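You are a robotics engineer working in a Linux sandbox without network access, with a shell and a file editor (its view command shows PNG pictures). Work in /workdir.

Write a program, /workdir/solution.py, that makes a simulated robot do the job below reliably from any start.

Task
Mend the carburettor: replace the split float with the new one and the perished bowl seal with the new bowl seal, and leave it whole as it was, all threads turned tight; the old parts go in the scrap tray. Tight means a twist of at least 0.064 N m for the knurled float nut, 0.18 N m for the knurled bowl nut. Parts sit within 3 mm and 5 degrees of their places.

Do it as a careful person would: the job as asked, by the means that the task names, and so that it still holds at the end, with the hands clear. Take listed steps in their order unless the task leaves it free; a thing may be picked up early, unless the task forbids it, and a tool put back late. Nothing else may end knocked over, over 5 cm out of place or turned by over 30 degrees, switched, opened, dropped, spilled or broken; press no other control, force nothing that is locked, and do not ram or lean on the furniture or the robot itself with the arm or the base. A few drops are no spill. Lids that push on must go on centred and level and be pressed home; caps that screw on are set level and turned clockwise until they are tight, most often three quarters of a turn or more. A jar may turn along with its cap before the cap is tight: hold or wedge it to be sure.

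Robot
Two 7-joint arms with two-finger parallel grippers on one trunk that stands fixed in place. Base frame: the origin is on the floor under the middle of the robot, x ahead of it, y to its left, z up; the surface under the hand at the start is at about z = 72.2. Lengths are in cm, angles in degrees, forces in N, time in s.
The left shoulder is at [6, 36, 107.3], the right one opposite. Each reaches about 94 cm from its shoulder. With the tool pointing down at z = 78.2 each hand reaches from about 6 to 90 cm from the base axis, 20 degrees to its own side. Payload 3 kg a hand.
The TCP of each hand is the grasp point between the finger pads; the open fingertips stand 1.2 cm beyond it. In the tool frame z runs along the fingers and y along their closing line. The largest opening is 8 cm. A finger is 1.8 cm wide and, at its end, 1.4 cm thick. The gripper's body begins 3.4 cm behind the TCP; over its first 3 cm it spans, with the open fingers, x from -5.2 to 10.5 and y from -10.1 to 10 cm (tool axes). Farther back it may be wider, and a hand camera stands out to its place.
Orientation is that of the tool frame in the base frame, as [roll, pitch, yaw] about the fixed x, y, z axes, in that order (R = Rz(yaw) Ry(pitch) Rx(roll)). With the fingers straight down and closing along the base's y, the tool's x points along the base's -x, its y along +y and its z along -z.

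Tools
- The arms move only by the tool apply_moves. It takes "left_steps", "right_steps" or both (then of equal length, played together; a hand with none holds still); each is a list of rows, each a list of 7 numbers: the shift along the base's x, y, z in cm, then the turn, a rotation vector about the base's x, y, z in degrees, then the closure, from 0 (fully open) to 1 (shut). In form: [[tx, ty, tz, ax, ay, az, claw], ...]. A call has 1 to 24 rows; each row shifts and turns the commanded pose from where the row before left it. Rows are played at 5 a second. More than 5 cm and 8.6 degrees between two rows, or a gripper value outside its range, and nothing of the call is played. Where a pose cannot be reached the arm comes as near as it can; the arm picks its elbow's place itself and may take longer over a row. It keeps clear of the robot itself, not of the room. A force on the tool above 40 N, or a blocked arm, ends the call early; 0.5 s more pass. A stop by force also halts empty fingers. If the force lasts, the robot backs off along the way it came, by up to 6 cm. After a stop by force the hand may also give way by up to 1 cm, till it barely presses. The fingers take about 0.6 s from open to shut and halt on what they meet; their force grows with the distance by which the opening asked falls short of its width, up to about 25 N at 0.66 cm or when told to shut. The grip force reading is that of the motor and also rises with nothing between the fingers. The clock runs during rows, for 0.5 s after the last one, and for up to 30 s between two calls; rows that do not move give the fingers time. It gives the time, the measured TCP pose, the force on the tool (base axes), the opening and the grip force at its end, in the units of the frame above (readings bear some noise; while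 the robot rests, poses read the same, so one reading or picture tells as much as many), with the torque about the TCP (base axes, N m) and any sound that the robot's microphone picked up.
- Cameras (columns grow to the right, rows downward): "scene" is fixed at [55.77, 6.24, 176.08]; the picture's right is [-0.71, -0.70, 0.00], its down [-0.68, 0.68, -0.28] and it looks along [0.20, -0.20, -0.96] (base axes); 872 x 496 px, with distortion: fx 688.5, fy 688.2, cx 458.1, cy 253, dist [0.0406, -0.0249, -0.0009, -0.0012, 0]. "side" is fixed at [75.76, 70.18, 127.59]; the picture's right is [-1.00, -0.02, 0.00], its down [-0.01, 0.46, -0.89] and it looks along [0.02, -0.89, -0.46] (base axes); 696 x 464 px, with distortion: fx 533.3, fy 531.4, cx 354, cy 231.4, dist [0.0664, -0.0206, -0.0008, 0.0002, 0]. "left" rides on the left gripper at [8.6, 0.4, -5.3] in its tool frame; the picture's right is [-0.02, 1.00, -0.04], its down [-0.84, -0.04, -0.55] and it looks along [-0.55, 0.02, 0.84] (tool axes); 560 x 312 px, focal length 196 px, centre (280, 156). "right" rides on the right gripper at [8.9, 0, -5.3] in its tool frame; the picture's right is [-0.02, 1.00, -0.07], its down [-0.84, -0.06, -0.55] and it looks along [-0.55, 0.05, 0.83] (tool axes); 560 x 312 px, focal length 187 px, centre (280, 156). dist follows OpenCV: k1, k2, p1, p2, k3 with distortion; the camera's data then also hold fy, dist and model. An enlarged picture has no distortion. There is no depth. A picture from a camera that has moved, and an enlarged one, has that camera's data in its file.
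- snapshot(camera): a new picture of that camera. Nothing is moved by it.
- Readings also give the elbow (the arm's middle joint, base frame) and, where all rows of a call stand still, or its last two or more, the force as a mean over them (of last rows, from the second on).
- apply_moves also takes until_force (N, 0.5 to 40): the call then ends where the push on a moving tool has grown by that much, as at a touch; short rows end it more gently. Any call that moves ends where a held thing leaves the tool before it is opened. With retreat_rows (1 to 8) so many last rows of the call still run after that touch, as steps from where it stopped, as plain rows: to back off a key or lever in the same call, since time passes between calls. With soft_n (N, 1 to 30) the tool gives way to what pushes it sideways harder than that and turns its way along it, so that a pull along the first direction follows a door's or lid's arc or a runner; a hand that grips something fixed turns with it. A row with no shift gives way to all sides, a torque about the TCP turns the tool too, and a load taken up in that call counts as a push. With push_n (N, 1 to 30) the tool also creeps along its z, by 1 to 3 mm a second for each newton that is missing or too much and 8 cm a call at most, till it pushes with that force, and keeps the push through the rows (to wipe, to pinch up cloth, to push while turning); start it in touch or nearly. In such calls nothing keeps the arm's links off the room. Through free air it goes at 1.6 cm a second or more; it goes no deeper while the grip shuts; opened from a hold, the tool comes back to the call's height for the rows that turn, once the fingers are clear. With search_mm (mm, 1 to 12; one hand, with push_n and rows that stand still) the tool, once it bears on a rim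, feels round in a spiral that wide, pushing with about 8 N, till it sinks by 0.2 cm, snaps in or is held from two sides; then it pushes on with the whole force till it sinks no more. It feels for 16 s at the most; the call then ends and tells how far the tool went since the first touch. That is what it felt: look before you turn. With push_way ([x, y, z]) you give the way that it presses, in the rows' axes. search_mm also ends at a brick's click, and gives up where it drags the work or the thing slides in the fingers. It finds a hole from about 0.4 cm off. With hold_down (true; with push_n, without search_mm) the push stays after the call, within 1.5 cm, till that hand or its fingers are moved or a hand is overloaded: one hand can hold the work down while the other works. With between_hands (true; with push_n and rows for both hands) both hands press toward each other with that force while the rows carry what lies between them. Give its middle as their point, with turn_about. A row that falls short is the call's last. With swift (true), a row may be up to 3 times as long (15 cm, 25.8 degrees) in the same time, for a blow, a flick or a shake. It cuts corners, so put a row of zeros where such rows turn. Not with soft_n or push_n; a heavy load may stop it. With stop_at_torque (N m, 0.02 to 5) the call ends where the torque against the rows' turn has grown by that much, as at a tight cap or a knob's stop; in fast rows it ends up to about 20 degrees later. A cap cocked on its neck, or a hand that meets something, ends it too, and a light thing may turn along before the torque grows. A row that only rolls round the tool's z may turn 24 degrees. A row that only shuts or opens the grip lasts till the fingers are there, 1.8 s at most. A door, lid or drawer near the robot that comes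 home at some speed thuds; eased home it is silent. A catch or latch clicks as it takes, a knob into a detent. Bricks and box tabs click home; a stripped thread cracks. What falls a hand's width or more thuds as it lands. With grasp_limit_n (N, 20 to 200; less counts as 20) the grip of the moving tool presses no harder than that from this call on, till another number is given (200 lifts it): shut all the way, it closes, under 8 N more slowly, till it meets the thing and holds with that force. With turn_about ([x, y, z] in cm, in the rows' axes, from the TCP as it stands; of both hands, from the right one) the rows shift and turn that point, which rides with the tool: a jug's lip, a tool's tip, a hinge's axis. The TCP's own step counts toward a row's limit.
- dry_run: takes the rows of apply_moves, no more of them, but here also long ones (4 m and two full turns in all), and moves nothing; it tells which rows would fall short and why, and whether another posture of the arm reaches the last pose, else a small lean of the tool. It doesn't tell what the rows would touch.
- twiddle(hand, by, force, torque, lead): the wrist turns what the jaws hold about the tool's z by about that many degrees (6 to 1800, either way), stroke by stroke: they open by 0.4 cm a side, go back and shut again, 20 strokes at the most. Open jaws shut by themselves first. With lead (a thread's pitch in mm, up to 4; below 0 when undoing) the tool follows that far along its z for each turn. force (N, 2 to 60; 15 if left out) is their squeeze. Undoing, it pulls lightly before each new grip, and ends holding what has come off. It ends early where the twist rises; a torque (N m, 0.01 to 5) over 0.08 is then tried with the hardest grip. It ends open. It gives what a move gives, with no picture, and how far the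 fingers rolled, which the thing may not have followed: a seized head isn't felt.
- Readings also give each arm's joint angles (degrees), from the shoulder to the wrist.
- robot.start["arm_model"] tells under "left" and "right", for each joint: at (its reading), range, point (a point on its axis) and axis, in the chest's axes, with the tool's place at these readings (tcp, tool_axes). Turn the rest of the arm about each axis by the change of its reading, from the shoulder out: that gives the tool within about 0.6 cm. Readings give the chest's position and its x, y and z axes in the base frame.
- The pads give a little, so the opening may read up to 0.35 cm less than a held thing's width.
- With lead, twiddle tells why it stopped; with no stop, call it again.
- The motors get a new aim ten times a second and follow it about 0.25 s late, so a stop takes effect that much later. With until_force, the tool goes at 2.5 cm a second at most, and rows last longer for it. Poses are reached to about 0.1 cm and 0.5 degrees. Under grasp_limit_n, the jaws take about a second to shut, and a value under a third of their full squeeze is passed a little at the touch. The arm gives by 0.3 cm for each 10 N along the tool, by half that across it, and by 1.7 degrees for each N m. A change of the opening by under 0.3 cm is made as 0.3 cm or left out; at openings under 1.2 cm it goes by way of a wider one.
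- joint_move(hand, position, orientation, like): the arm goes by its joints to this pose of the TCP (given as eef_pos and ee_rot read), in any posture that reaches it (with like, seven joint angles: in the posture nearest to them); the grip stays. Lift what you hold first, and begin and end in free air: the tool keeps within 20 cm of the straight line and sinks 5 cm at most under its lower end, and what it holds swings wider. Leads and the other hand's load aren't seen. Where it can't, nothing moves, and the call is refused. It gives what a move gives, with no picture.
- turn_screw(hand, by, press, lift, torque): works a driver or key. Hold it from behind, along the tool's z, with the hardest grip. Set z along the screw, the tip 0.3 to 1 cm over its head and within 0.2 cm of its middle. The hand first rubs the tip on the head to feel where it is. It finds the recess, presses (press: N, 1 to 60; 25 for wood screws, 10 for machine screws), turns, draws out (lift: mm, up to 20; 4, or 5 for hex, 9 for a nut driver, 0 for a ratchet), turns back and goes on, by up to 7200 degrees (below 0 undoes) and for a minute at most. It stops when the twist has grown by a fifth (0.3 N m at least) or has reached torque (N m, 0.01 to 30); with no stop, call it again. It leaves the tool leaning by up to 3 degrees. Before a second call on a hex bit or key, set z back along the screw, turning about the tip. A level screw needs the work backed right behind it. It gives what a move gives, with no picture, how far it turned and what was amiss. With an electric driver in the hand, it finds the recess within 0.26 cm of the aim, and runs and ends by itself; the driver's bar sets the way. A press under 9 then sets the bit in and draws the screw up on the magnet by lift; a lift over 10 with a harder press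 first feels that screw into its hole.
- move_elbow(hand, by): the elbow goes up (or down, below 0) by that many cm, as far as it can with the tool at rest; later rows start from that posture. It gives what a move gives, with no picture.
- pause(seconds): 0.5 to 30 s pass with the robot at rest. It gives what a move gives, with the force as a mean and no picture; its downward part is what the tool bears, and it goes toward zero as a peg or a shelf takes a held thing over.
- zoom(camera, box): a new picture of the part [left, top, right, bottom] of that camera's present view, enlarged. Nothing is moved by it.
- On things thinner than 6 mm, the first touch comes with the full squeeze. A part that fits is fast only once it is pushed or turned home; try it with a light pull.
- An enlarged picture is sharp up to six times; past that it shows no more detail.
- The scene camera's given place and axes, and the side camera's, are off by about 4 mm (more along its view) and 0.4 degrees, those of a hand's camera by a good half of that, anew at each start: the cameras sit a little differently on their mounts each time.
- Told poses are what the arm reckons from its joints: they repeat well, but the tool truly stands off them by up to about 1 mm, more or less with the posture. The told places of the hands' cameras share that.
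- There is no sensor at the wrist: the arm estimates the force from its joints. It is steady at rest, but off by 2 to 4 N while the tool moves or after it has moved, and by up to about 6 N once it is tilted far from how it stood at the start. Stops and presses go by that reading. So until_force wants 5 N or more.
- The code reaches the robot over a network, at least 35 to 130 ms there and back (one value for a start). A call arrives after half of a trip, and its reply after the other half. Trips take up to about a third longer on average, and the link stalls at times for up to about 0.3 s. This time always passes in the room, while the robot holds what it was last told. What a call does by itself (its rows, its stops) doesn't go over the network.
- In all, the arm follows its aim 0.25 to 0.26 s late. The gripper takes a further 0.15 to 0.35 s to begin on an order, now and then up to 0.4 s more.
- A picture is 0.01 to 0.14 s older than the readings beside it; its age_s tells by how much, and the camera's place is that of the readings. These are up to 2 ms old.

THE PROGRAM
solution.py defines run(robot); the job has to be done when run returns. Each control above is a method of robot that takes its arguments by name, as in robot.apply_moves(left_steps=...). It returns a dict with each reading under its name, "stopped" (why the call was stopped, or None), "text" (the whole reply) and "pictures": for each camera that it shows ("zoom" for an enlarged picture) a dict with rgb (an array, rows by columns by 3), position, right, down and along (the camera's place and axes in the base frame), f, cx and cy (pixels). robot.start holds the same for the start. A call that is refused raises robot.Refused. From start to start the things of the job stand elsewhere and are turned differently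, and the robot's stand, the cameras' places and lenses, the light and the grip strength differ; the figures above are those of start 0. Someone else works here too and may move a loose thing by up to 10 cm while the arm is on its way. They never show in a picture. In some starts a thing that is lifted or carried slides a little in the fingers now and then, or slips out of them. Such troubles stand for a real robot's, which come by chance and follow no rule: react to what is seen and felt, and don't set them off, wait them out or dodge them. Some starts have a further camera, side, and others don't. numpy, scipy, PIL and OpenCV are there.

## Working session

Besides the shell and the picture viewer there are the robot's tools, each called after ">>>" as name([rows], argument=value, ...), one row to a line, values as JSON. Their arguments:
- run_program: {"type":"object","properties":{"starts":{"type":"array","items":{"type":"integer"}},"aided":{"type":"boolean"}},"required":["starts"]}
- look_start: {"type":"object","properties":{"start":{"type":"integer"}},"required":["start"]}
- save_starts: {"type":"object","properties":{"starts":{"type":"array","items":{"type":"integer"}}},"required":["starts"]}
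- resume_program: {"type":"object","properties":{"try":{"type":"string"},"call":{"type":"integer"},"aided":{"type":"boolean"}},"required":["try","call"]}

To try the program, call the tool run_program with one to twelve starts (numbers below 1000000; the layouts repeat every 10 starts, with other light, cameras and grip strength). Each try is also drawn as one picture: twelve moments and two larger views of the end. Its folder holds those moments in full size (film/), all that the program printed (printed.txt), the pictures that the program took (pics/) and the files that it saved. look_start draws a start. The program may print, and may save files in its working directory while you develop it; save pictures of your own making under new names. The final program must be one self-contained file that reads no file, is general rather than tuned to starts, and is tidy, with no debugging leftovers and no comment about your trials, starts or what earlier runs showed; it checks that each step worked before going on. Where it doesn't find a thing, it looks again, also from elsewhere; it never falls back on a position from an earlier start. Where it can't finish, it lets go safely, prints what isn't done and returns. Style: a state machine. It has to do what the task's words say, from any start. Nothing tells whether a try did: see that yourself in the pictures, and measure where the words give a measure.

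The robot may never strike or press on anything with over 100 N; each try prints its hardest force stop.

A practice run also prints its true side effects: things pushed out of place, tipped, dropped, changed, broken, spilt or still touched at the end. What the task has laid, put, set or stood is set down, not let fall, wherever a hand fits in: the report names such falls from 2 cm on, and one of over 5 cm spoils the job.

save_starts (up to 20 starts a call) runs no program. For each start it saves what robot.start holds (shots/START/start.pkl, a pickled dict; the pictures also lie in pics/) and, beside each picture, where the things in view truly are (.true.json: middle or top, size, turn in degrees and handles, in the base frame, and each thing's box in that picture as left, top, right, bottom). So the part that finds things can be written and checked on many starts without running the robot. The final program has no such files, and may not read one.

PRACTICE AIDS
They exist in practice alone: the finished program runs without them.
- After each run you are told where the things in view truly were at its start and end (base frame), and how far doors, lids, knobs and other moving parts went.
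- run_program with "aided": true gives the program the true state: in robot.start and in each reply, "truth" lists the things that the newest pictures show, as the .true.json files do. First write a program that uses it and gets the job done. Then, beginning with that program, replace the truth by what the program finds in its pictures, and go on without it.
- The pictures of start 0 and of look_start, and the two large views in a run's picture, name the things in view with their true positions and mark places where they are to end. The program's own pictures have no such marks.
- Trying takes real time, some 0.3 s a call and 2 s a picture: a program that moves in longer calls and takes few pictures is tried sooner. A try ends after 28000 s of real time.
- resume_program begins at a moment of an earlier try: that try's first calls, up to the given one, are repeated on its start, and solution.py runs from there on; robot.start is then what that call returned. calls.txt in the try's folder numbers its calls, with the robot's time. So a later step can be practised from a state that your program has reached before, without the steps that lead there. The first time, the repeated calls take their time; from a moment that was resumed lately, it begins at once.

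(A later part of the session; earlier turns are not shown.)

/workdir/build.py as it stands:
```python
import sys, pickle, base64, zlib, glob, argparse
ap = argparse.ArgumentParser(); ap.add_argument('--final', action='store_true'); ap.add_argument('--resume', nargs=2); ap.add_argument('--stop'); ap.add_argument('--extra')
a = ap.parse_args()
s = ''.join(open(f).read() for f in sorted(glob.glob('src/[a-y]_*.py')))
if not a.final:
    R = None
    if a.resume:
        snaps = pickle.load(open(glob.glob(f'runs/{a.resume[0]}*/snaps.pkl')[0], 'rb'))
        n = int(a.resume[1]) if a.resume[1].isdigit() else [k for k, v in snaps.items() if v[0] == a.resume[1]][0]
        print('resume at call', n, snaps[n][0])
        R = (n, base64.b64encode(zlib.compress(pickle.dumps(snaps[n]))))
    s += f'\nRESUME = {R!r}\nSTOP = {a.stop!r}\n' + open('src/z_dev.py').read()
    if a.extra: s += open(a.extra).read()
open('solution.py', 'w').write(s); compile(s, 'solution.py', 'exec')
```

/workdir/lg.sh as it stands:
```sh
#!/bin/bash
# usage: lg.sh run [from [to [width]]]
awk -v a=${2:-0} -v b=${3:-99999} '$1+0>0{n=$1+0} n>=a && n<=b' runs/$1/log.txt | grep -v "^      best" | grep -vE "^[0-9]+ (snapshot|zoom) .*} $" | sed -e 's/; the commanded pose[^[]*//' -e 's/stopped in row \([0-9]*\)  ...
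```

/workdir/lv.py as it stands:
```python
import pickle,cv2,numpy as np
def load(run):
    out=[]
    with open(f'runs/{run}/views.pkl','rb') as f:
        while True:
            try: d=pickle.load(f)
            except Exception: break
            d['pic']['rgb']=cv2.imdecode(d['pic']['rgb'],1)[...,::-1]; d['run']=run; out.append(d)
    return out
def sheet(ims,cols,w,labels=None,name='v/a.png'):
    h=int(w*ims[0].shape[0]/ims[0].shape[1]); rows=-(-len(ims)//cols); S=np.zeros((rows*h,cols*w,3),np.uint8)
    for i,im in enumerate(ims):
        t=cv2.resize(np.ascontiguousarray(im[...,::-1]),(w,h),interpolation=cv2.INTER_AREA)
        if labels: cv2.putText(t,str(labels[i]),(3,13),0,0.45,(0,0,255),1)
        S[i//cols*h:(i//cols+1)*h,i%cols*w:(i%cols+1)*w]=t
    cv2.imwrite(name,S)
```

```bash
cd /workdir && ./lg.sh 045_start26 140 166 210; echo; ./lg.sh 045_start28 192 240 210
```

```text
140 move<swivel<unscrew R n1 d[0.02,0.03,0.01] o3.2  p [74.83,-0.78,84.25] a [-70.5,-0,0] F [-0.4,-0.6,0.8] w 3.11  
141 grip<grip_nut<unscrew R n1 d[0,0,0] o0.0  p [74.78,-0.8,84.25] a [-70.5,-0,0] F [-2.7,-1.7,1] w 1.91  
142 roll<unscrew<remove R n12 d[0,0,0.12] o0.0  p [74.69,-0.77,84.35] a [-142.4,0.2,0] F [-5.5,-0.9,1.1] w 1.91  
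143 feel<is_on_thread<unscrew R n7 d[-0.05,0,0.69] o0.0 uf6.5 p [74.69,-0.77,84.35] a [-142.5,0.2,-0] F [-0.9,0.4,-0.7] w 1.91 r5 TOUCH
144 grip<unscrew<remove R n1 d[0,0,0] o3.2  p [74.84,-0.75,84.36] a [-142.5,0.2,-0] F [-0.3,0.1,0.8] w 3.1  
145 roll<swivel<unscrew R n13 d[0,0,0] o3.2  p [74.79,-0.72,84.44] a [-71.6,0.1,0.2] F [0.1,0.1,1.6] w 3.1  
146 move<swivel<unscrew R n1 d[-0.02,0.01,-0.03] o3.2  p [74.82,-0.73,84.4] a [-70.3,-0.3,0.1] F [0.6,0.8,1] w 3.1  
147 grip<grip_nut<unscrew R n1 d[0,0,0] o0.0  p [74.77,-0.72,84.4] a [-70.3,-0.2,-0.5] F [-2.3,-1.1,1.8] w 1.94  
148 roll<unscrew<remove R n12 d[0,0,0.12] o0.0  p [74.76,-0.76,84.46] a [-142.1,-0.1,-0] F [-0.4,0.3,0.8] w 1.94  
149 feel<is_on_thread<unscrew R n7 d[-0.01,-0.02,0.67] o0.0 uf6.5 p [74.76,-0.76,84.46] a [-142.3,-0.1,0.1] F [-0.7,-0.7,0.3] w 1.94 r5 TOUCH
150 grip<unscrew<remove R n1 d[0,0,0] o3.2  p [74.77,-0.76,84.48] a [-142.3,-0.1,0.1] F [0,-0.5,1] w 3.13  
151 roll<swivel<unscrew R n13 d[0,0,0] o3.2  p [74.81,-0.79,84.51] a [-71.5,-0.3,-0.1] F [-1.1,-0.9,1.6] w 3.13  
152 move<swivel<unscrew R n1 d[-0.02,0.04,0.01] o3.2  p [74.75,-0.76,84.46] a [-70.1,0.2,0] F [-0.1,-0.4,1.2] w 3.13  
153 grip<grip_nut<unscrew R n1 d[0,0,0] o0.0  p [74.76,-0.75,84.45] a [-70,0.2,-0.1] F [0.6,-0.1,0.9] w 1.91  
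154 roll<unscrew<remove R n12 d[0,0,0.12] o0.0  p [74.7,-0.78,84.59] a [162.4,-0,0.4] F [-1.6,1.9,2.5] w 1.91 r12 the force on the tool passed its limit at 40 N (the readings are from after the stop)
!!!!! TROUBLE take off the float nut the right hand was stopped: r12 the force on the tool passed its limit at 40 N (the readings are from after the stop)
155 grip<recover<<module> R n1 d[0,0,0] o2.8  p [74.7,-0.78,84.6] a [162.4,-0,0.5] F [-1.5,-0.2,2.5] w 2.81  
156 feel<recover R n8 d[0,0,3] o2.8 uf20 p [74.72,-0.81,87.61] a [162.4,-0,0.5] F [-0.6,-1,1.1] w 2.81  
157 move<rise<recover R n2 d[0.01,-0.02,3.36] o2.8  p [74.73,-0.84,90.95] a [162.4,-0,0.5] F [-0.2,-0.3,1.6] w 2.81  
===== take off the float nut call 157 axis [74.76,-0.74] table 72.79 size 1.104 front 174.0 real 351
158 travel<straddle<unscrew R n7 d[0.04,0.09,0] o3.6  p [74.75,-0.78,91.01] a [108.7,-0,0.2] F [-1,0.1,1] w 3.6  
159 move<straddle<unscrew R n1 d[0.01,0.02,-2.11] o3.6  p [74.78,-0.72,88.85] a [109,-0,0.2] F [-0.1,-0.5,1.9] w 3.6  
160 feel<lower<straddle R n20 d[-0.01,-0.01,-4.99] o3.6 uf5.0 p [74.76,-0.74,83.92] a [109,-0,0.2] F [-0.1,0.7,1.6] w 3.6  
161 roll<swivel<unscrew R n8 d[0,0,0] o3.6  p [74.74,-0.67,83.9] a [-71,-0.1,0.3] F [0.5,-0.5,0.7] w 3.6  
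162 move<swivel<unscrew R n1 d[0.01,-0.03,-0.02] o3.6  p [74.81,-0.79,83.87] a [-70.6,0.1,-0.2] F [0.9,-0.8,1.4] w 3.6  
163 grip<grip_nut<unscrew R n1 d[0,0,0] o0.0  p [74.8,-0.79,83.88] a [-70.6,0.1,-0.2] F [0.8,-0.6,1.3] w 1.91  
164 roll<unscrew<remove R n12 d[0,0,0.12] o0.0  p [74.75,-0.75,83.99] a [-142.4,0.1,0] F [-1.1,-0.3,2] w 1.91  
165 feel<is_on_thread<unscrew R n7 d[-0.02,0.01,0.69] o0.0 uf6.5 p [74.74,-0.75,84.65] a [-142.6,0.1,0] F [-0.4,-0.2,1.6] w 1.91  
166 feel<draw_off<remove R n8 d[-0.01,0,3.27] o0.0 uf30 p [74.76,-0.78,87.95] a [-142.6,0.1,0] F [0.9,-0.6,0.3] w 1.91  

  SPOT split float 0.87 tray [81.66,23.9] floor 0.4  None
===== take off the perished seal call 194 axis [73.81,0.54] table 71.53 size 1.065 front 176.0 real 422
195 travel<grip_across<pull_seal L n21 d[-7.63,-23.23,-0.01] o6.4  p [73.95,0.78,89.24] a [-133.7,-40.1,0] F [2.4,2.6,-1.6] w 6.33  
196 move<grip_across<pull_seal L n2 d[0,-0.05,-3.91] o6.4  p [73.95,0.62,85.34] a [-133.7,-40,0] F [2,0.4,-1] w 6.33  
197 feel<lower<grip_across L n24 d[0,0.03,-5.8] o6.4 uf5.0 p [73.89,0.68,79.56] a [-133.7,-40,0] F [2.3,1.3,0] w 6.33  
198 feel<lower<grip_across L n5 d[0,0.01,-1.21] o6.4 uf5.0 p [73.93,0.65,78.34] a [-133.7,-40,0] F [3.3,1.6,0.6] w 6.33  
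199 grip<hold<grip_across L n1 d[0,0,0] o0.0  p [73.91,0.65,78.36] a [-133.7,-40,-0.1] F [3.3,1.8,0] w 5.56  
200 feel<pull_seal L n14 d[-0.01,-0.01,3.93] o0.0 uf30 p [73.91,0.69,82.28] a [-133.7,-39.9,0] F [2.5,0.9,-2.5] w 5.53  
201 move<pull_seal L n15 d[-0.06,0.17,-0.17] o0.0  p [73.9,0.8,82.14] a [-97.4,37.2,0.2] F [-0.4,-1.1,0.1] w 5.53  
202 move<pull_seal L n1 d[0.09,0.9,-0.02] o0.0  p [73.95,1.72,82.09] a [-97.9,44.5,0.1] F [0.5,-2.2,2.4] w 3.6 r1 the held thing left the tool
203 grip<pull_seal L n1 d[0,0,0] o0.0  p [73.95,1.72,82.09] a [-97.9,44.5,0.1] F [0.6,-2.3,2.2] w 2.48  
204 move<travel<set_down L n2 d[0,0,5.62] o0.0  p [73.91,1.72,87.63] a [-97.9,44.5,0] F [-2.2,-3.6,1] w 2.48  
205 travel<set_down<put_aside L n24 d[2.73,33.89,-11.43] o0.0  p [76.7,35.52,76.31] a [-90.7,-40.1,0.1] F [2.7,2.2,-1.7] w 2.48  
206 travel<set_down<put_aside L n3 d[0.91,11.44,-0.8] o0.0  p [77.6,47.03,75.56] a [-81.6,-39.8,0] F [3.8,0.6,-1.3] w 2.48  
207 feel<lower<lower L n9 d[-0.02,0.03,-2.17] o0.0 uf5.0 p [77.55,47,73.38] a [-81.6,-39.8,0] F [2.9,2.4,-0.9] w 2.48  
208 feel<lower<set_down L n13 d[0.01,0.03,-1.81] o0.0 uf5.0 p [77.6,46.97,72.99] a [-81.6,-39.8,0] F [4.1,1.8,-0.7] w 2.48 r6 TOUCH
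209 feel<lower<set_down L n10 d[-0.03,0.08,-1.44] o0.0 uf5.0 p [77.63,46.96,72.99] a [-81.6,-39.8,0] F [3.9,1.9,-0.3] w 2.48 r3 TOUCH
210 grip<release<put_aside L n1 d[0,0,0] o6.9  p [77.62,46.98,72.99] a [-81.2,-39.7,0] F [1.3,2.2,-0.9] w 6.86  
211 move<rise<put_aside L n7 d[-0,0.01,16.22] o6.9  p [77.55,47.04,89.22] a [-81.2,-39.7,0] F [2.7,2.4,-1.8] w 6.86  
  SPOT OS 0.96 table [77.59,47.09] floor 0.0  None
===== scrap the perished seal call 213 axis [73.81,0.54] table 71.53 size 1.065 front 176.0 real 474
214 travel<approach<pick L n16 d[0.84,-2.38,-0] o2.5  p [78.45,44.63,89.18] a [-161.5,-0.3,0.2] F [1.3,-0.3,-1.1] w 2.42  
  SPOT OS 0.92 table [77.59,47.09] floor 0.0  None
217 move<pick<fetch L n7 d[-0.01,-0,-12.95] o2.5  p [78.43,44.69,76.25] a [-161.4,-0.2,0.3] F [1.1,0.3,0.2] w 2.42  
218 feel<lower<lower L n12 d[-0,-0.03,-2.9] o2.5 uf5.0 p [78.39,44.67,73.39] a [-161.4,-0.3,0.2] F [1.7,-0.1,0] w 2.42  
219 feel<lower<pick L n10 d[0.02,-0.02,-1.42] o2.5 uf5.0 p [78.38,44.7,72.76] a [-161.3,-0.2,0.2] F [0.9,0.2,0.3] w 2.42 r8 TOUCH
220 grip<hold<pick L n1 d[0,0,0] o0.0  p [78.39,44.7,72.76] a [-161.4,-0.2,0.2] F [1.3,0,0.1] w 0.0  
!!!!! TROUBLE scrap the perished seal the fingers shut to 0.0 cm instead of on the OS
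221 feel<recover L n8 d[0.01,0,3] o0.0 uf20 p [78.39,44.66,75.7] a [-161.3,-0.2,0.2] F [0.9,-0.4,-0.4] w 0.0  
222 move<rise<recover L n6 d[0,-0.02,13.48] o0.0  p [78.4,44.72,89.29] a [-161.3,-0.3,0.2] F [0.4,0,-1.5] w 0.0  
===== take off the perished seal call 222 axis [73.81,0.54] table 71.53 size 1.065 front 176.0 real 487
223 travel<look_for<search_table L n22 d[-0.01,0.01,-0.04] o8.0  p [78.4,44.69,89.24] a [6.9,-0,-0.1] F [0.6,-1.5,-0.1] w 7.94  
  SPOT OS 0.92 table [84.39,42.34] floor 0.0  None
===== scrap the perished seal call 227 axis [73.81,0.54] table 71.53 size 1.065 front 176.0 real 493
228 travel<approach<pick L n5 d[4.52,-0.21,-0.01] o2.5  p [82.91,44.47,89.15] a [34.6,-0,0.2] F [-0.5,-1.5,-1.1] w 2.42  
  SPOT OS 0.94 table [84.39,42.34] floor 0.0  None
231 move<pick<fetch L n7 d[0,0.01,-12.93] o2.5  p [82.95,44.52,76.36] a [34.6,0.1,0.1] F [0.4,0,0] w 2.42  
232 feel<lower<lower L n12 d[-0.02,-0.02,-2.96] o2.5 uf5.0 p [82.91,44.49,73.27] a [34.6,0.1,0.1] F [0.3,0.3,0.9] w 2.42  
233 feel<lower<pick L n10 d[0,-0,-1.36] o2.5 uf5.0 p [82.89,44.5,72.74] a [34.5,0,0.1] F [0.3,-0.3,1.2] w 2.42 r7 TOUCH
234 grip<hold<pick L n1 d[0,0,0] o0.0  p [82.9,44.49,72.74] a [34.5,0.1,0.1] F [0.8,-0.7,0.7] w 0.42  
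235 move<travel<set_down L n1 d[0,-0.01,2.41] o0.0  p [82.92,44.48,75.09] a [34.5,0.1,0.1] F [0.6,0,-0.6] w 0.42  
236 travel<set_down<scrap L n24 d[-0.01,0.01,0.03] o0.0  p [82.93,44.49,75.13] a [-151.3,-0.1,-0.1] F [2.1,-0.7,-1.3] w 0.42  
237 travel<set_down<scrap L n8 d[0.34,-16.86,0.79] o0.0  p [83.27,27.65,75.89] a [168.1,-0.1,-0.2] F [1,0.9,-1.5] w 0.42  
238 feel<lower<lower L n9 d[-0.02,-0.01,-2.16] o0.0 uf5.0 p [83.24,27.59,73.79] a [168.1,-0.1,-0.1] F [0.7,-0.3,-0.9] w 0.42  
239 feel<lower<set_down L n13 d[-0,0.02,-1.82] o0.0 uf5.0 p [83.3,27.67,73.16] a [168.1,-0.1,0] F [1.3,1.1,1.6] w 0.42 r8 TOUCH
240 grip<release<scrap L n1 d[0,0,0] o1.3  p [83.24,27.65,73.16] a [168.1,-0.1,0] F [2.3,-0.6,0.5] w 1.33  
```

```bash
cd /workdir && for r in runs/045_*; do echo $r; grep -h "tighten<" $r/log.txt | sed -e 's/.*torque.: \([0-9.]*\)}.* q \[[^]]*\]/\1/' | cut -c1-150; done | head -60; grep -h "HOME" runs/045_*/log.txt | awk '{k=$2$3; v=$NF; if(!(k in lo)||v<lo[k])lo[k]=v; if(!(k in hi)||v>hi[k])hi[k]=v} END{for(k in lo) print k, lo[k], hi[k]}'
```

```text
runs/045_start20
0.094 fingers rolled: 459.0 | strokes: 5 | stopped: the twist at the wrist rose to the torque asked for 
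0.114 fingers rolled: 1.0 | strokes: 2 | stopped: the twist at the wrist rose to the torque asked for 
0.21 fingers rolled: 562.0 | strokes: 5 | stopped: the twist at the wrist rose to the torque asked for 
0.23 fingers rolled: 1.0 | strokes: 2 | stopped: the twist at the wrist rose to the torque asked for 
runs/045_start21
0.094 fingers rolled: 425.0 | strokes: 5 | stopped: the twist at the wrist rose to the torque asked for 
0.114 fingers rolled: 2.0 | strokes: 2 | stopped: the twist at the wrist rose to the torque asked for 
0.21 fingers rolled: 2.0 | strokes: 2 | stopped: the twist at the wrist rose to the torque asked for 
0.23 fingers rolled: 1.0 | strokes: 2 | stopped: the twist at the wrist rose to the torque asked for 
runs/045_start22
0.094 fingers rolled: 2.0 | strokes: 2 | stopped: the twist at the wrist rose to the torque asked for 
0.114 fingers rolled: 2.0 | strokes: 2 | stopped: the twist at the wrist rose to the torque asked for 
0.21 fingers rolled: 536.0 | strokes: 5 | stopped: the twist at the wrist rose to the torque asked for 
0.23 fingers rolled: 0.0 | strokes: 2 | stopped: the twist at the wrist rose to the torque asked for 
runs/045_start23
0.094 fingers rolled: 356.0 | strokes: 4 | stopped: the twist at the wrist rose to the torque asked for 
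0.114 fingers rolled: 2.0 | strokes: 2 | stopped: the twist at the wrist rose to the torque asked for 
0.21 fingers rolled: 0.0 | strokes: 2 | stopped: the twist at the wrist rose to the torque asked for 
0.23 fingers rolled: 17.0 | strokes: 2 | stopped: the twist at the wrist rose to the torque asked for 
runs/045_start24
0.094 fingers rolled: 2.0 | strokes: 2 | stopped: the twist at the wrist rose to the torque asked for 
0.114 fingers rolled: 2.0 | strokes: 2 | stopped: the twist at the wrist rose to the torque asked for 
0.21 fingers rolled: 2.0 | strokes: 2 | stopped: the twist at the wrist rose to the torque asked for 
0.23 fingers rolled: 1.0 | strokes: 2 | stopped: the twist at the wrist rose to the torque asked for 
runs/045_start25
0.094 fingers rolled: 0.0 | strokes: 2 | stopped: the twist at the wrist rose to the torque asked for 
0.114 fingers rolled: 1.0 | strokes: 2 | stopped: the twist at the wrist rose to the torque asked for 
0.21 fingers rolled: 372.0 | strokes: 4 | stopped: the twist at the wrist rose to the torque asked for 
0.23 fingers rolled: 60.0 | strokes: 3 
runs/045_start26
0.094 fingers rolled: 166.0 | strokes: 3 | stopped: the twist at the wrist rose to the torque asked for 
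0.114 fingers rolled: 2.0 | strokes: 2 | stopped: the twist at the wrist rose to the torque asked for 
0.21 fingers rolled: 526.0 | strokes: 5 | stopped: the twist at the wrist rose to the torque asked for 
0.23 fingers rolled: 1.0 | strokes: 2 | stopped: the twist at the wrist rose to the torque asked for 
runs/045_start27
0.094 fingers rolled: 12.0 | strokes: 2 | stopped: the twist at the wrist rose to the torque asked for 
0.114 fingers rolled: 2.0 | strokes: 2 | stopped: the twist at the wrist rose to the torque asked for 
0.21 fingers rolled: 0.0 | strokes: 2 | stopped: the twist at the wrist rose to the torque asked for 
0.23 fingers rolled: 0.0 | strokes: 2 | stopped: the twist at the wrist rose to the torque asked for 
runs/045_start28
0.094 fingers rolled: 526.0 | strokes: 5 | stopped: the twist at the wrist rose to the torque asked for 
0.114 fingers rolled: 2.0 | strokes: 2 | stopped: the twist at the wrist rose to the torque asked for 
0.21 fingers rolled: 501.0 | strokes: 5 | stopped: the twist at the wrist rose to the torque asked for 
0.23 fingers rolled: 1.0 | strokes: 2 | stopped: the twist at the wrist rose to the torque asked for 
runs/045_start29
0.094 fingers rolled: 255.0 | strokes: 4 | stopped: the twist at the wrist rose to the torque asked for 
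0.114 fingers rolled: 2.0 | strokes: 2 | stopped: the twist at the wrist rose to the torque asked for 
0.21 fingers rolled: 1.0 | strokes: 2 | stopped: the twist at the wrist rose to the torque asked for 
0.23 fingers rolled: 2.0 | strokes: 2 | stopped: the twist at the wrist rose to the torque asked for 
fibrewasher -0.14 0.05
newfloat -0.13 0.01
floatbowl -0.1 0.05
bowlnut -0.16 0.05
floatnut -0.17 -0.02
```

View /workdir/runs/045_start28/film.png

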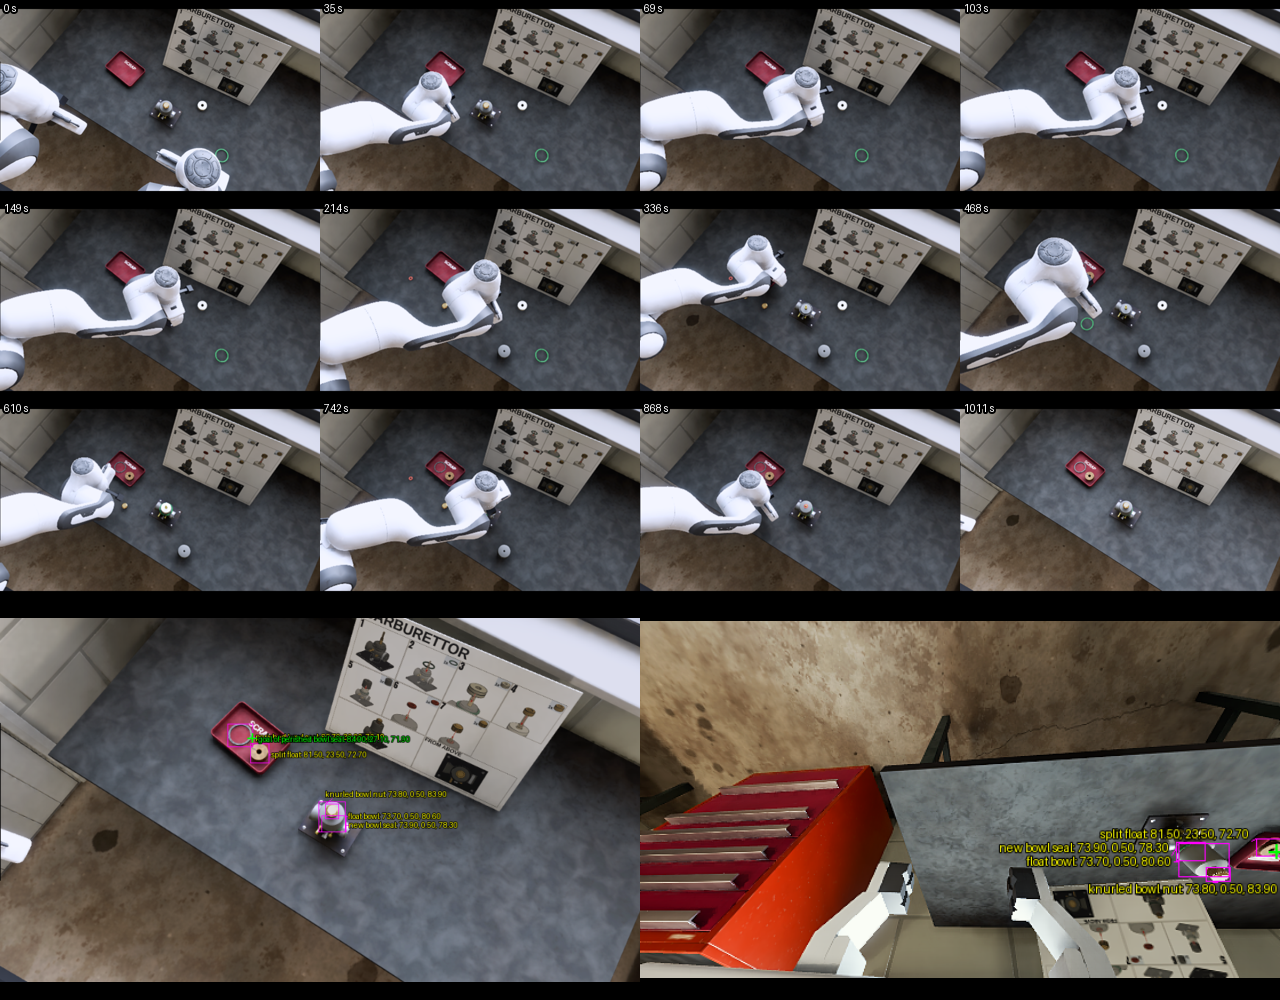

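```bash
cd /workdir && grep -H "passed its limit" runs/0[2-4]*/log.txt | grep -v TROUBLE | sed -e 's/runs.//' -e 's/.log.txt:/ /' -e 's/ d\[.* p \[/ p[/' -e 's/ q \[[^]]*\]//' -e 's/(the readings.*//' -e 's/the force on the tool passed its limit//' | cut -c1-200; echo; grep -ih -o "sound[^|\[]*" runs/04*/log.txt | sort | uniq -c; grep -n "tighten<" runs/045_start25/log.txt | cut -c1-330; tail -22 runs/045_start25/log.txt | cut -c1-200
```

```text
029_start6 20 33.7 feel<lower<touch_height R n23 p[67.73, -16.39, 73.98] a [17.5, -0.2, -0.1] F [-2.4, -0.5, 0.1] w 1.0 g 0.1 stops so far: 1, the hardest at 40 N | stopped in row 13 (right hand):  at
030_start4 184 332.7 move<pull_seal L n10 p[72.29, 20.5, 79.27] a [-119.4, -32.7, -1.8] F [-1.8, 0.1, 2.8] w 5.55 g 40.9 stopped in row 7 (left hand):  at 45 N 
038_start5 382 705.8 grip<g R n1 p[69.48, -9.35, 83.04] a [112.6, 0.4, -11.6] F [-4.1, -1.1, 0.8] w 3.65 g 0.0 stopped in row 1 (right hand):  at 60 N 
039_start3 266 434.0 move<trial<g L n1 p[72.39, 8.84, 82.35] a [-112.3, 22.8, 0.0] F [5.2, -4.9, -1.1] w 1.05 g 36.0 stopped in row 1 (left hand):  at 45 N 
041_start11 327 542.0 move<pick<shift L n1 p[79.55, 22.77, 75.15] a [7.6, 0.8, -0.7] F [-0.6, 0.7, 5.9] w 2.4 g 0.0 stopped in row 1 (left hand):  at 44 N 
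041_start11 376 618.8 grip<release<lay_seal R n1 p[72.16, -4.64, 79.83] a [115.2, -0.1, -12.9] F [-0.8, 0.0, -0.2] w 0.96 g 0.1 stopped in row 1 (right hand):  at 40 N 
042_start0 513 980.7 feel<lower<straddle R n13 p[71.23, -14.7, 83.91] a [18.0, -0.1, 0.1] F [-0.2, 0.2, 1.9] w 3.1 g 0.1 stopped in row 13 (right hand):  at 40 N 
042_start14 294 502.7 grip<hold<pick L n1 p[73.7, 8.63, 74.26] a [-131.6, -14.1, 0.2] F [-0.2, -1.8, 3.5] w 0.56 g 0.1 stopped in row 1 (left hand):  at 40 N 
042_start15 749 1368.5 grip<search_carburettor<locate R n1 p[74.02, -7.4, 83.1] a [22.9, 0.1, -0.0] F [-1.6, -2.1, 1.6] w 1.85 g 42.0 stopped in row 1 (right hand):  at 40 N 
042_start19 361 712.4 feel<recover L n24 p[68.39, 58.58, 73.96] a [8.7, 0.5, 0.7] F [0.8, -0.2, 0.5] w 0.99 g 0.0 stopped in row 13 (left hand):  at 42 N 
042_start2 170 313.2 move<pull_seal L n15 p[73.46, 8.46, 80.64] a [-113.6, -14.0, 0.4] F [-3.1, 1.3, 2.1] w 4.41 g 39.9 stopped in row 7 (left hand):  at 40 N 
042_start2 180 324.6 feel<draw_off<recover L n14 p[73.55, 8.44, 80.77] a [-114.1, -13.0, -1.7] F [4.3, -1.1, -5.8] w 4.32 g 36.1 stopped in row 5 (left hand):  at 43 N 
042_start2 182 326.9 feel<draw_off<recover L n14 p[73.59, 8.44, 80.81] a [-114.3, -12.6, -2.5] F [3.1, -2.3, -5.5] w 4.29 g 34.6 stopped in row 5 (left hand):  at 45 N 
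044_start4 408 824.1 feel<press_seal<cyc L n22 p[72.45, 20.54, 81.16] a [-118.0, -35.1, 0.0] F [-0.3, 0.4, -0.2] w 5.02 g 0.1 stopped in row 13 (left hand):  at 40 N 
045_start26 154 285.6 roll<unscrew<remove R n12 p[74.7, -0.78, 84.59] a [162.4, -0.0, 0.4] F [-1.6, 1.9, 2.5] w 1.91 g 41.0 stopped in row 12 (right hand):  at 40 N 

404:348 669.7 tighten<screw_down R n1 d[0.0, 0.0, 0.0] o8.0 {'by': 900, 'force': 60, 'lead': np.float64(1.48), 'torque': 0.094} p [73.97, -7.53, 83.38] a [152.5, -0.1, -0.2] F [0.6, 1.8, -0.1] w 2.94 g 0.2 q [2, 54, 28, 77, -28, 55, -116] fingers rolled: 0.0 | strokes: 2 | stopped: the twist at the wrist rose to the torque asked
407:351 683.9 tighten<screw_down R n1 d[0.0, 0.0, 0.0] o8.0 {'by': 60, 'force': 60, 'lead': np.float64(1.48), 'torque': 0.114} p [73.89, -7.46, 83.23] a [151.0, -0.0, 0.2] F [1.7, -0.4, -0.7] w 2.98 g 0.1 q [3, 54, 28, 77, -27, 56, -115] fingers rolled: 1.0 | strokes: 2 | stopped: the twist at the wrist rose to the torque asked 
535:463 908.2 tighten<screw_down R n1 d[0.0, 0.0, 0.0] o8.0 {'by': 900, 'force': 60, 'lead': np.float64(1.057), 'torque': 0.21} p [73.94, -7.5, 85.36] a [-20.3, 0.2, 0.2] F [1.8, -1.8, 0.8] w 3.84 g 0.0 q [24, 48, -1, 78, 1, 53, 43] fingers rolled: 372.0 | strokes: 4 | stopped: the twist at the wrist rose to the torque asked for
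537:465 925.8 tighten<screw_down R n1 d[0.0, 0.0, 0.0] o8.0 {'by': 60, 'force': 60, 'lead': np.float64(1.057), 'torque': 0.23} p [73.95, -7.48, 85.37] a [-79.9, 0.2, 0.0] F [1.7, -1.3, 1.5] w 3.81 g 0.0 q [31, 49, -12, 78, 11, 54, 97] fingers rolled: 60.0 | strokes: 3 
453 861.0 grip<grip_nut<screw_down R n1 d[0.0, 0.0, 0.0] o0.0  p [73.91, -7.54, 85.73] a [-147.3, -0.1, 0.1] F [2.6, 1.3, -0.4] w 2.43 g 35.0 q [-4, 56, 38, 77, -36, 60, -172]  
454 864.0 roll<screw_down R n12 d[0.0, 0.0, -0.08] o0.0  p [73.94, -7.54, 85.67] a [-75.4, -0.1, 0.2] F [1.5, -0.1, 2.6] w 2.43 g 35.3 q [30, 48, -10, 78, 9, 54, 94]  
455 865.3 grip<screw_down R n1 d[0.0, 0.0, 0.0] o3.6  p [73.95, -7.54, 85.54] a [-75.4, -0.1, 0.2] F [0.4, -1.0, 1.1] w 3.55 g 0.0 q [30, 48, -10, 78, 9, 54, 94]  
456 868.6 roll<swivel<screw_down R n13 d[0.0, 0.0, 0.0] o3.6  p [73.88, -7.51, 85.59] a [-147.0, -0.0, 0.0] F [2.0, 0.9, 0.4] w 3.55 g 0.1 q [-4, 56, 38, 77, -36, 60, -173]  
457 869.4 move<swivel<screw_down R n1 d[0.03, 0.0, 0.03] o3.6  p [73.9, -7.52, 85.61] a [-147.2, -0.0, 0.0] F [2.1, 0.6, 0.5] w 3.55 g 0.1 q [-4, 56, 38, 77, -36, 60, -173]  
458 870.6 grip<grip_nut<screw_down R n1 d[0.0, 0.0, 0.0] o0.0  p [73.91, -7.53, 85.61] a [-147.2, -0.0, 0.0] F [1.9, 0.0, 1.1] w 2.4 g 35.7 q [-4, 56, 38, 77, -36, 60, -173]  
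459 873.7 roll<screw_down R n12 d[0.0, 0.0, -0.08] o0.0  p [73.95, -7.54, 85.55] a [-75.4, -0.1, 0.2] F [2.5, -0.9, 1.4] w 2.4 g 35.3 q [30, 48, -10, 78, 9, 54, 94]  
460 874.9 grip<screw_down R n1 d[0.0, 0.0, 0.0] o3.6  p [73.95, -7.54, 85.54] a [-75.3, -0.1, 0.2] F [1.9, -1.2, 1.3] w 3.62 g 0.1 q [30, 48, -10, 78, 9, 54, 94]  
461 877.5 roll<swivel<screw_down R n10 d[0.0, 0.0, 0.0] o3.6  p [73.97, -7.57, 85.53] a [153.2, -0.4, 0.2] F [1.3, -0.8, 0.1] w 3.62 g 0.1 q [2, 53, 30, 77, -28, 57, -116]  
462 878.3 move<swivel<screw_down R n1 d[-0.02, 0.03, -0.04] o3.6  p [73.93, -7.52, 85.45] a [152.4, 0.2, 0.1] F [2.1, -0.2, 0.3] w 3.62 g 0.1 q [2, 53, 30, 77, -28, 58, -116]  
463 908.2 tighten<screw_down R n1 d[0.0, 0.0, 0.0] o8.0 {'by': 900, 'force': 60, 'lead': np.float64(1.057), 'torque': 0.21} p [73.94, -7.5, 85.36] a [-20.3, 0.2, 0.2] F [1.8, -1.8, 0.8] w 3.84 g 0.0 q
464 909.0 move<swivel<screw_down R n1 d[-0.0, -0.02, 0.03] o3.8  p [73.94, -7.5, 85.36] a [-20.3, 0.2, 0.2] F [1.8, -1.7, 0.8] w 3.84 g 0.0 q [24, 48, -1, 78, 1, 53, 43]  
465 925.8 tighten<screw_down R n1 d[0.0, 0.0, 0.0] o8.0 {'by': 60, 'force': 60, 'lead': np.float64(1.057), 'torque': 0.23} p [73.95, -7.48, 85.37] a [-79.9, 0.2, 0.0] F [1.7, -1.3, 1.5] w 3.81 g 0.0 q
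466 926.8 move<is_home<_h R n2 d[-0.01, -0.04, 3.16] o3.8  p [73.92, -7.58, 88.55] a [-80.0, 0.2, 0.0] F [2.9, 1.2, -1.3] w 3.81 g 0.0 q [32, 46, -12, 78, 10, 57, 98]  
467 928.2 grip<is_home<_h R n1 d[0.0, 0.0, 0.0] o1.2  p [73.91, -7.58, 88.54] a [-80.0, 0.2, 0.0] F [2.9, 1.1, -1.4] w 1.22 g 0.1 q [32, 46, -12, 78, 10, 57, 98]  
468 929.0 move<is_home<_h R n1 d[0.02, 0.04, -1.01] o1.2  p [73.95, -7.49, 87.57] a [-80.0, 0.2, 0.0] F [1.5, 0.4, 0.2] w 1.22 g 0.1 q [32, 47, -12, 78, 10, 56, 98]  
469 931.0 feel<lower<is_home R n11 d[-0.01, -0.02, -1.62] o1.2 {'until_force': 5.0} p [73.98, -7.48, 86.85] a [-79.9, 0.2, 0.0] F [1.7, -1.3, 0.5] w 1.22 g 0.6 q [32, 48, -12, 78, 10, 56, 98] stopped 
   HOME bowl nut 0.02
470 932.2 move<rise<r R n2 d[0.0, 0.0, 3.26] o1.2  p [73.92, -7.53, 90.07] a [-80.0, 0.2, 0.0] F [1.4, -1.4, 0.4] w 1.22 g 0.1 q [32, 45, -12, 78, 10, 58, 98]  
===== take the hands away call 470 axis [73.94, -7.52] table 72.52 size 1.057 front 172.0 real 1039
471 933.4 move<rise<park R n3 d[-0.03, -0.02, 6.02] o1.2  p [73.88, -7.5, 96.13] a [-79.9, 0.2, 0.0] F [2.7, 1.3, -1.7] w 1.22 g 0.0 q [32, 41, -13, 76, 9, 64, 98]  
472 936.5 swing<park<park_all R n1 d[0.0, 0.0, 0.0] o8.0 {'position': [40.468271355427284, -42.07768621834256, 105.3], 'orientation': [180.0, 0.0, 170.0], 'like': [-10.0, -34.2, 0, 154.1, 0, 62, 0]} p
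```

```bash
cd /workdir && ls shots | wc -l && python3 - <<'EOF'
import glob, json, collections
c=collections.Counter()
for f in glob.glob('shots/*/pics/*scene.true.json')+glob.glob('shots/*/*scene.true.json'):
    t=json.load(open(f))
    for o in (t['things'] if isinstance(t,dict) else t): c[o['name'],o.get('tilt')]+=1
print(c); print(t)
from lv import *
V=[d for d in load('045_start22') if d['kind']=='zoom' and (d['part'] in('float bowl','new float') or 'measure' in d['state'])]
print(len(V)); sheet([d['pic']['rgb'] for d in V[:6]],3,560)
EOF
python3 build.py --extra x4.py
```

```text
20
Counter({('new bowl seal', 0): 20, ('new float', 0): 20, ('float bowl', 0): 20, ('knurled bowl nut', 0): 20, ('perished bowl seal', 0): 20, ('carb scrap', None): 20, ('fibre washer', 0): 11, ('scrap tray', 0): 6, ('leaflet', 0): 2})
{'time_s': 0.0, 'things': [{'name': 'new bowl seal', 'centre': [79.2, -23.8, 71.6], 'size': [5.5, 5.5, 0.4], 'yaw': -63.0, 'tilt': 0, 'foot_top_z': [71.4, 71.8], 'box': [515, 240, 541, 263]}, {'name': 'new float', 'centre': [70.2, -28.8, 72.2], 'size': [4.0, 4.0, 1.6], 'yaw': -82.0, 'tilt': 0, 'foot_top_z': [71.4, 73.0], 'box': [559, 265, 579, 286]}, {'name': 'float bowl', 'centre': [74.6, -3.4, 80.2], 'size': [5.3, 5.3, 4.0], 'yaw': -95.0, 'tilt': 0, 'foot_top_z': [78.2, 82.3], 'box': [438, 277, 464, 309]}, {'name': 'knurled bowl nut', 'centre': [74.6, -3.4, 83.5], 'size': [2.5, 2.5, 1.6], 'yaw': -95.0, 'tilt': 0, 'foot_top_z': [82.7, 84.3], 'box': [445, 279, 458, 294]}, {'name': 'perished bowl seal', 'centre': [74.6, -3.4, 78.0], 'size': [5.5, 5.5, 0.4], 'yaw': -95.0, 'tilt': 0, 'foot_top_z': [77.8, 78.2], 'box': [438, 293, 465, 309]}, {'name': 'carb scrap', 'top': [84.7, 21.8, 71.8], 'size': [17.1, 9.7], 'yaw': -111.0}, {'name': 'scrap tray', 'centre':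 [84.7, 21.8, 72.5], 'size': [17.7, 10.3, 2.1], 'yaw': -111.0, 'tilt': 0, 'foot_top_z': [71.4, 73.5], 'box': [298, 286, 363, 328]}, {'name': 'leaflet', 'centre': [100.5, -18.2, 84.2], 'size': [40.6, 18.6, 25.6], 'yaw': -84.0, 'tilt': 0, 'foot_top_z': [71.4, 97.1], 'box': [357, 55, 559, 258]}]}
7
```

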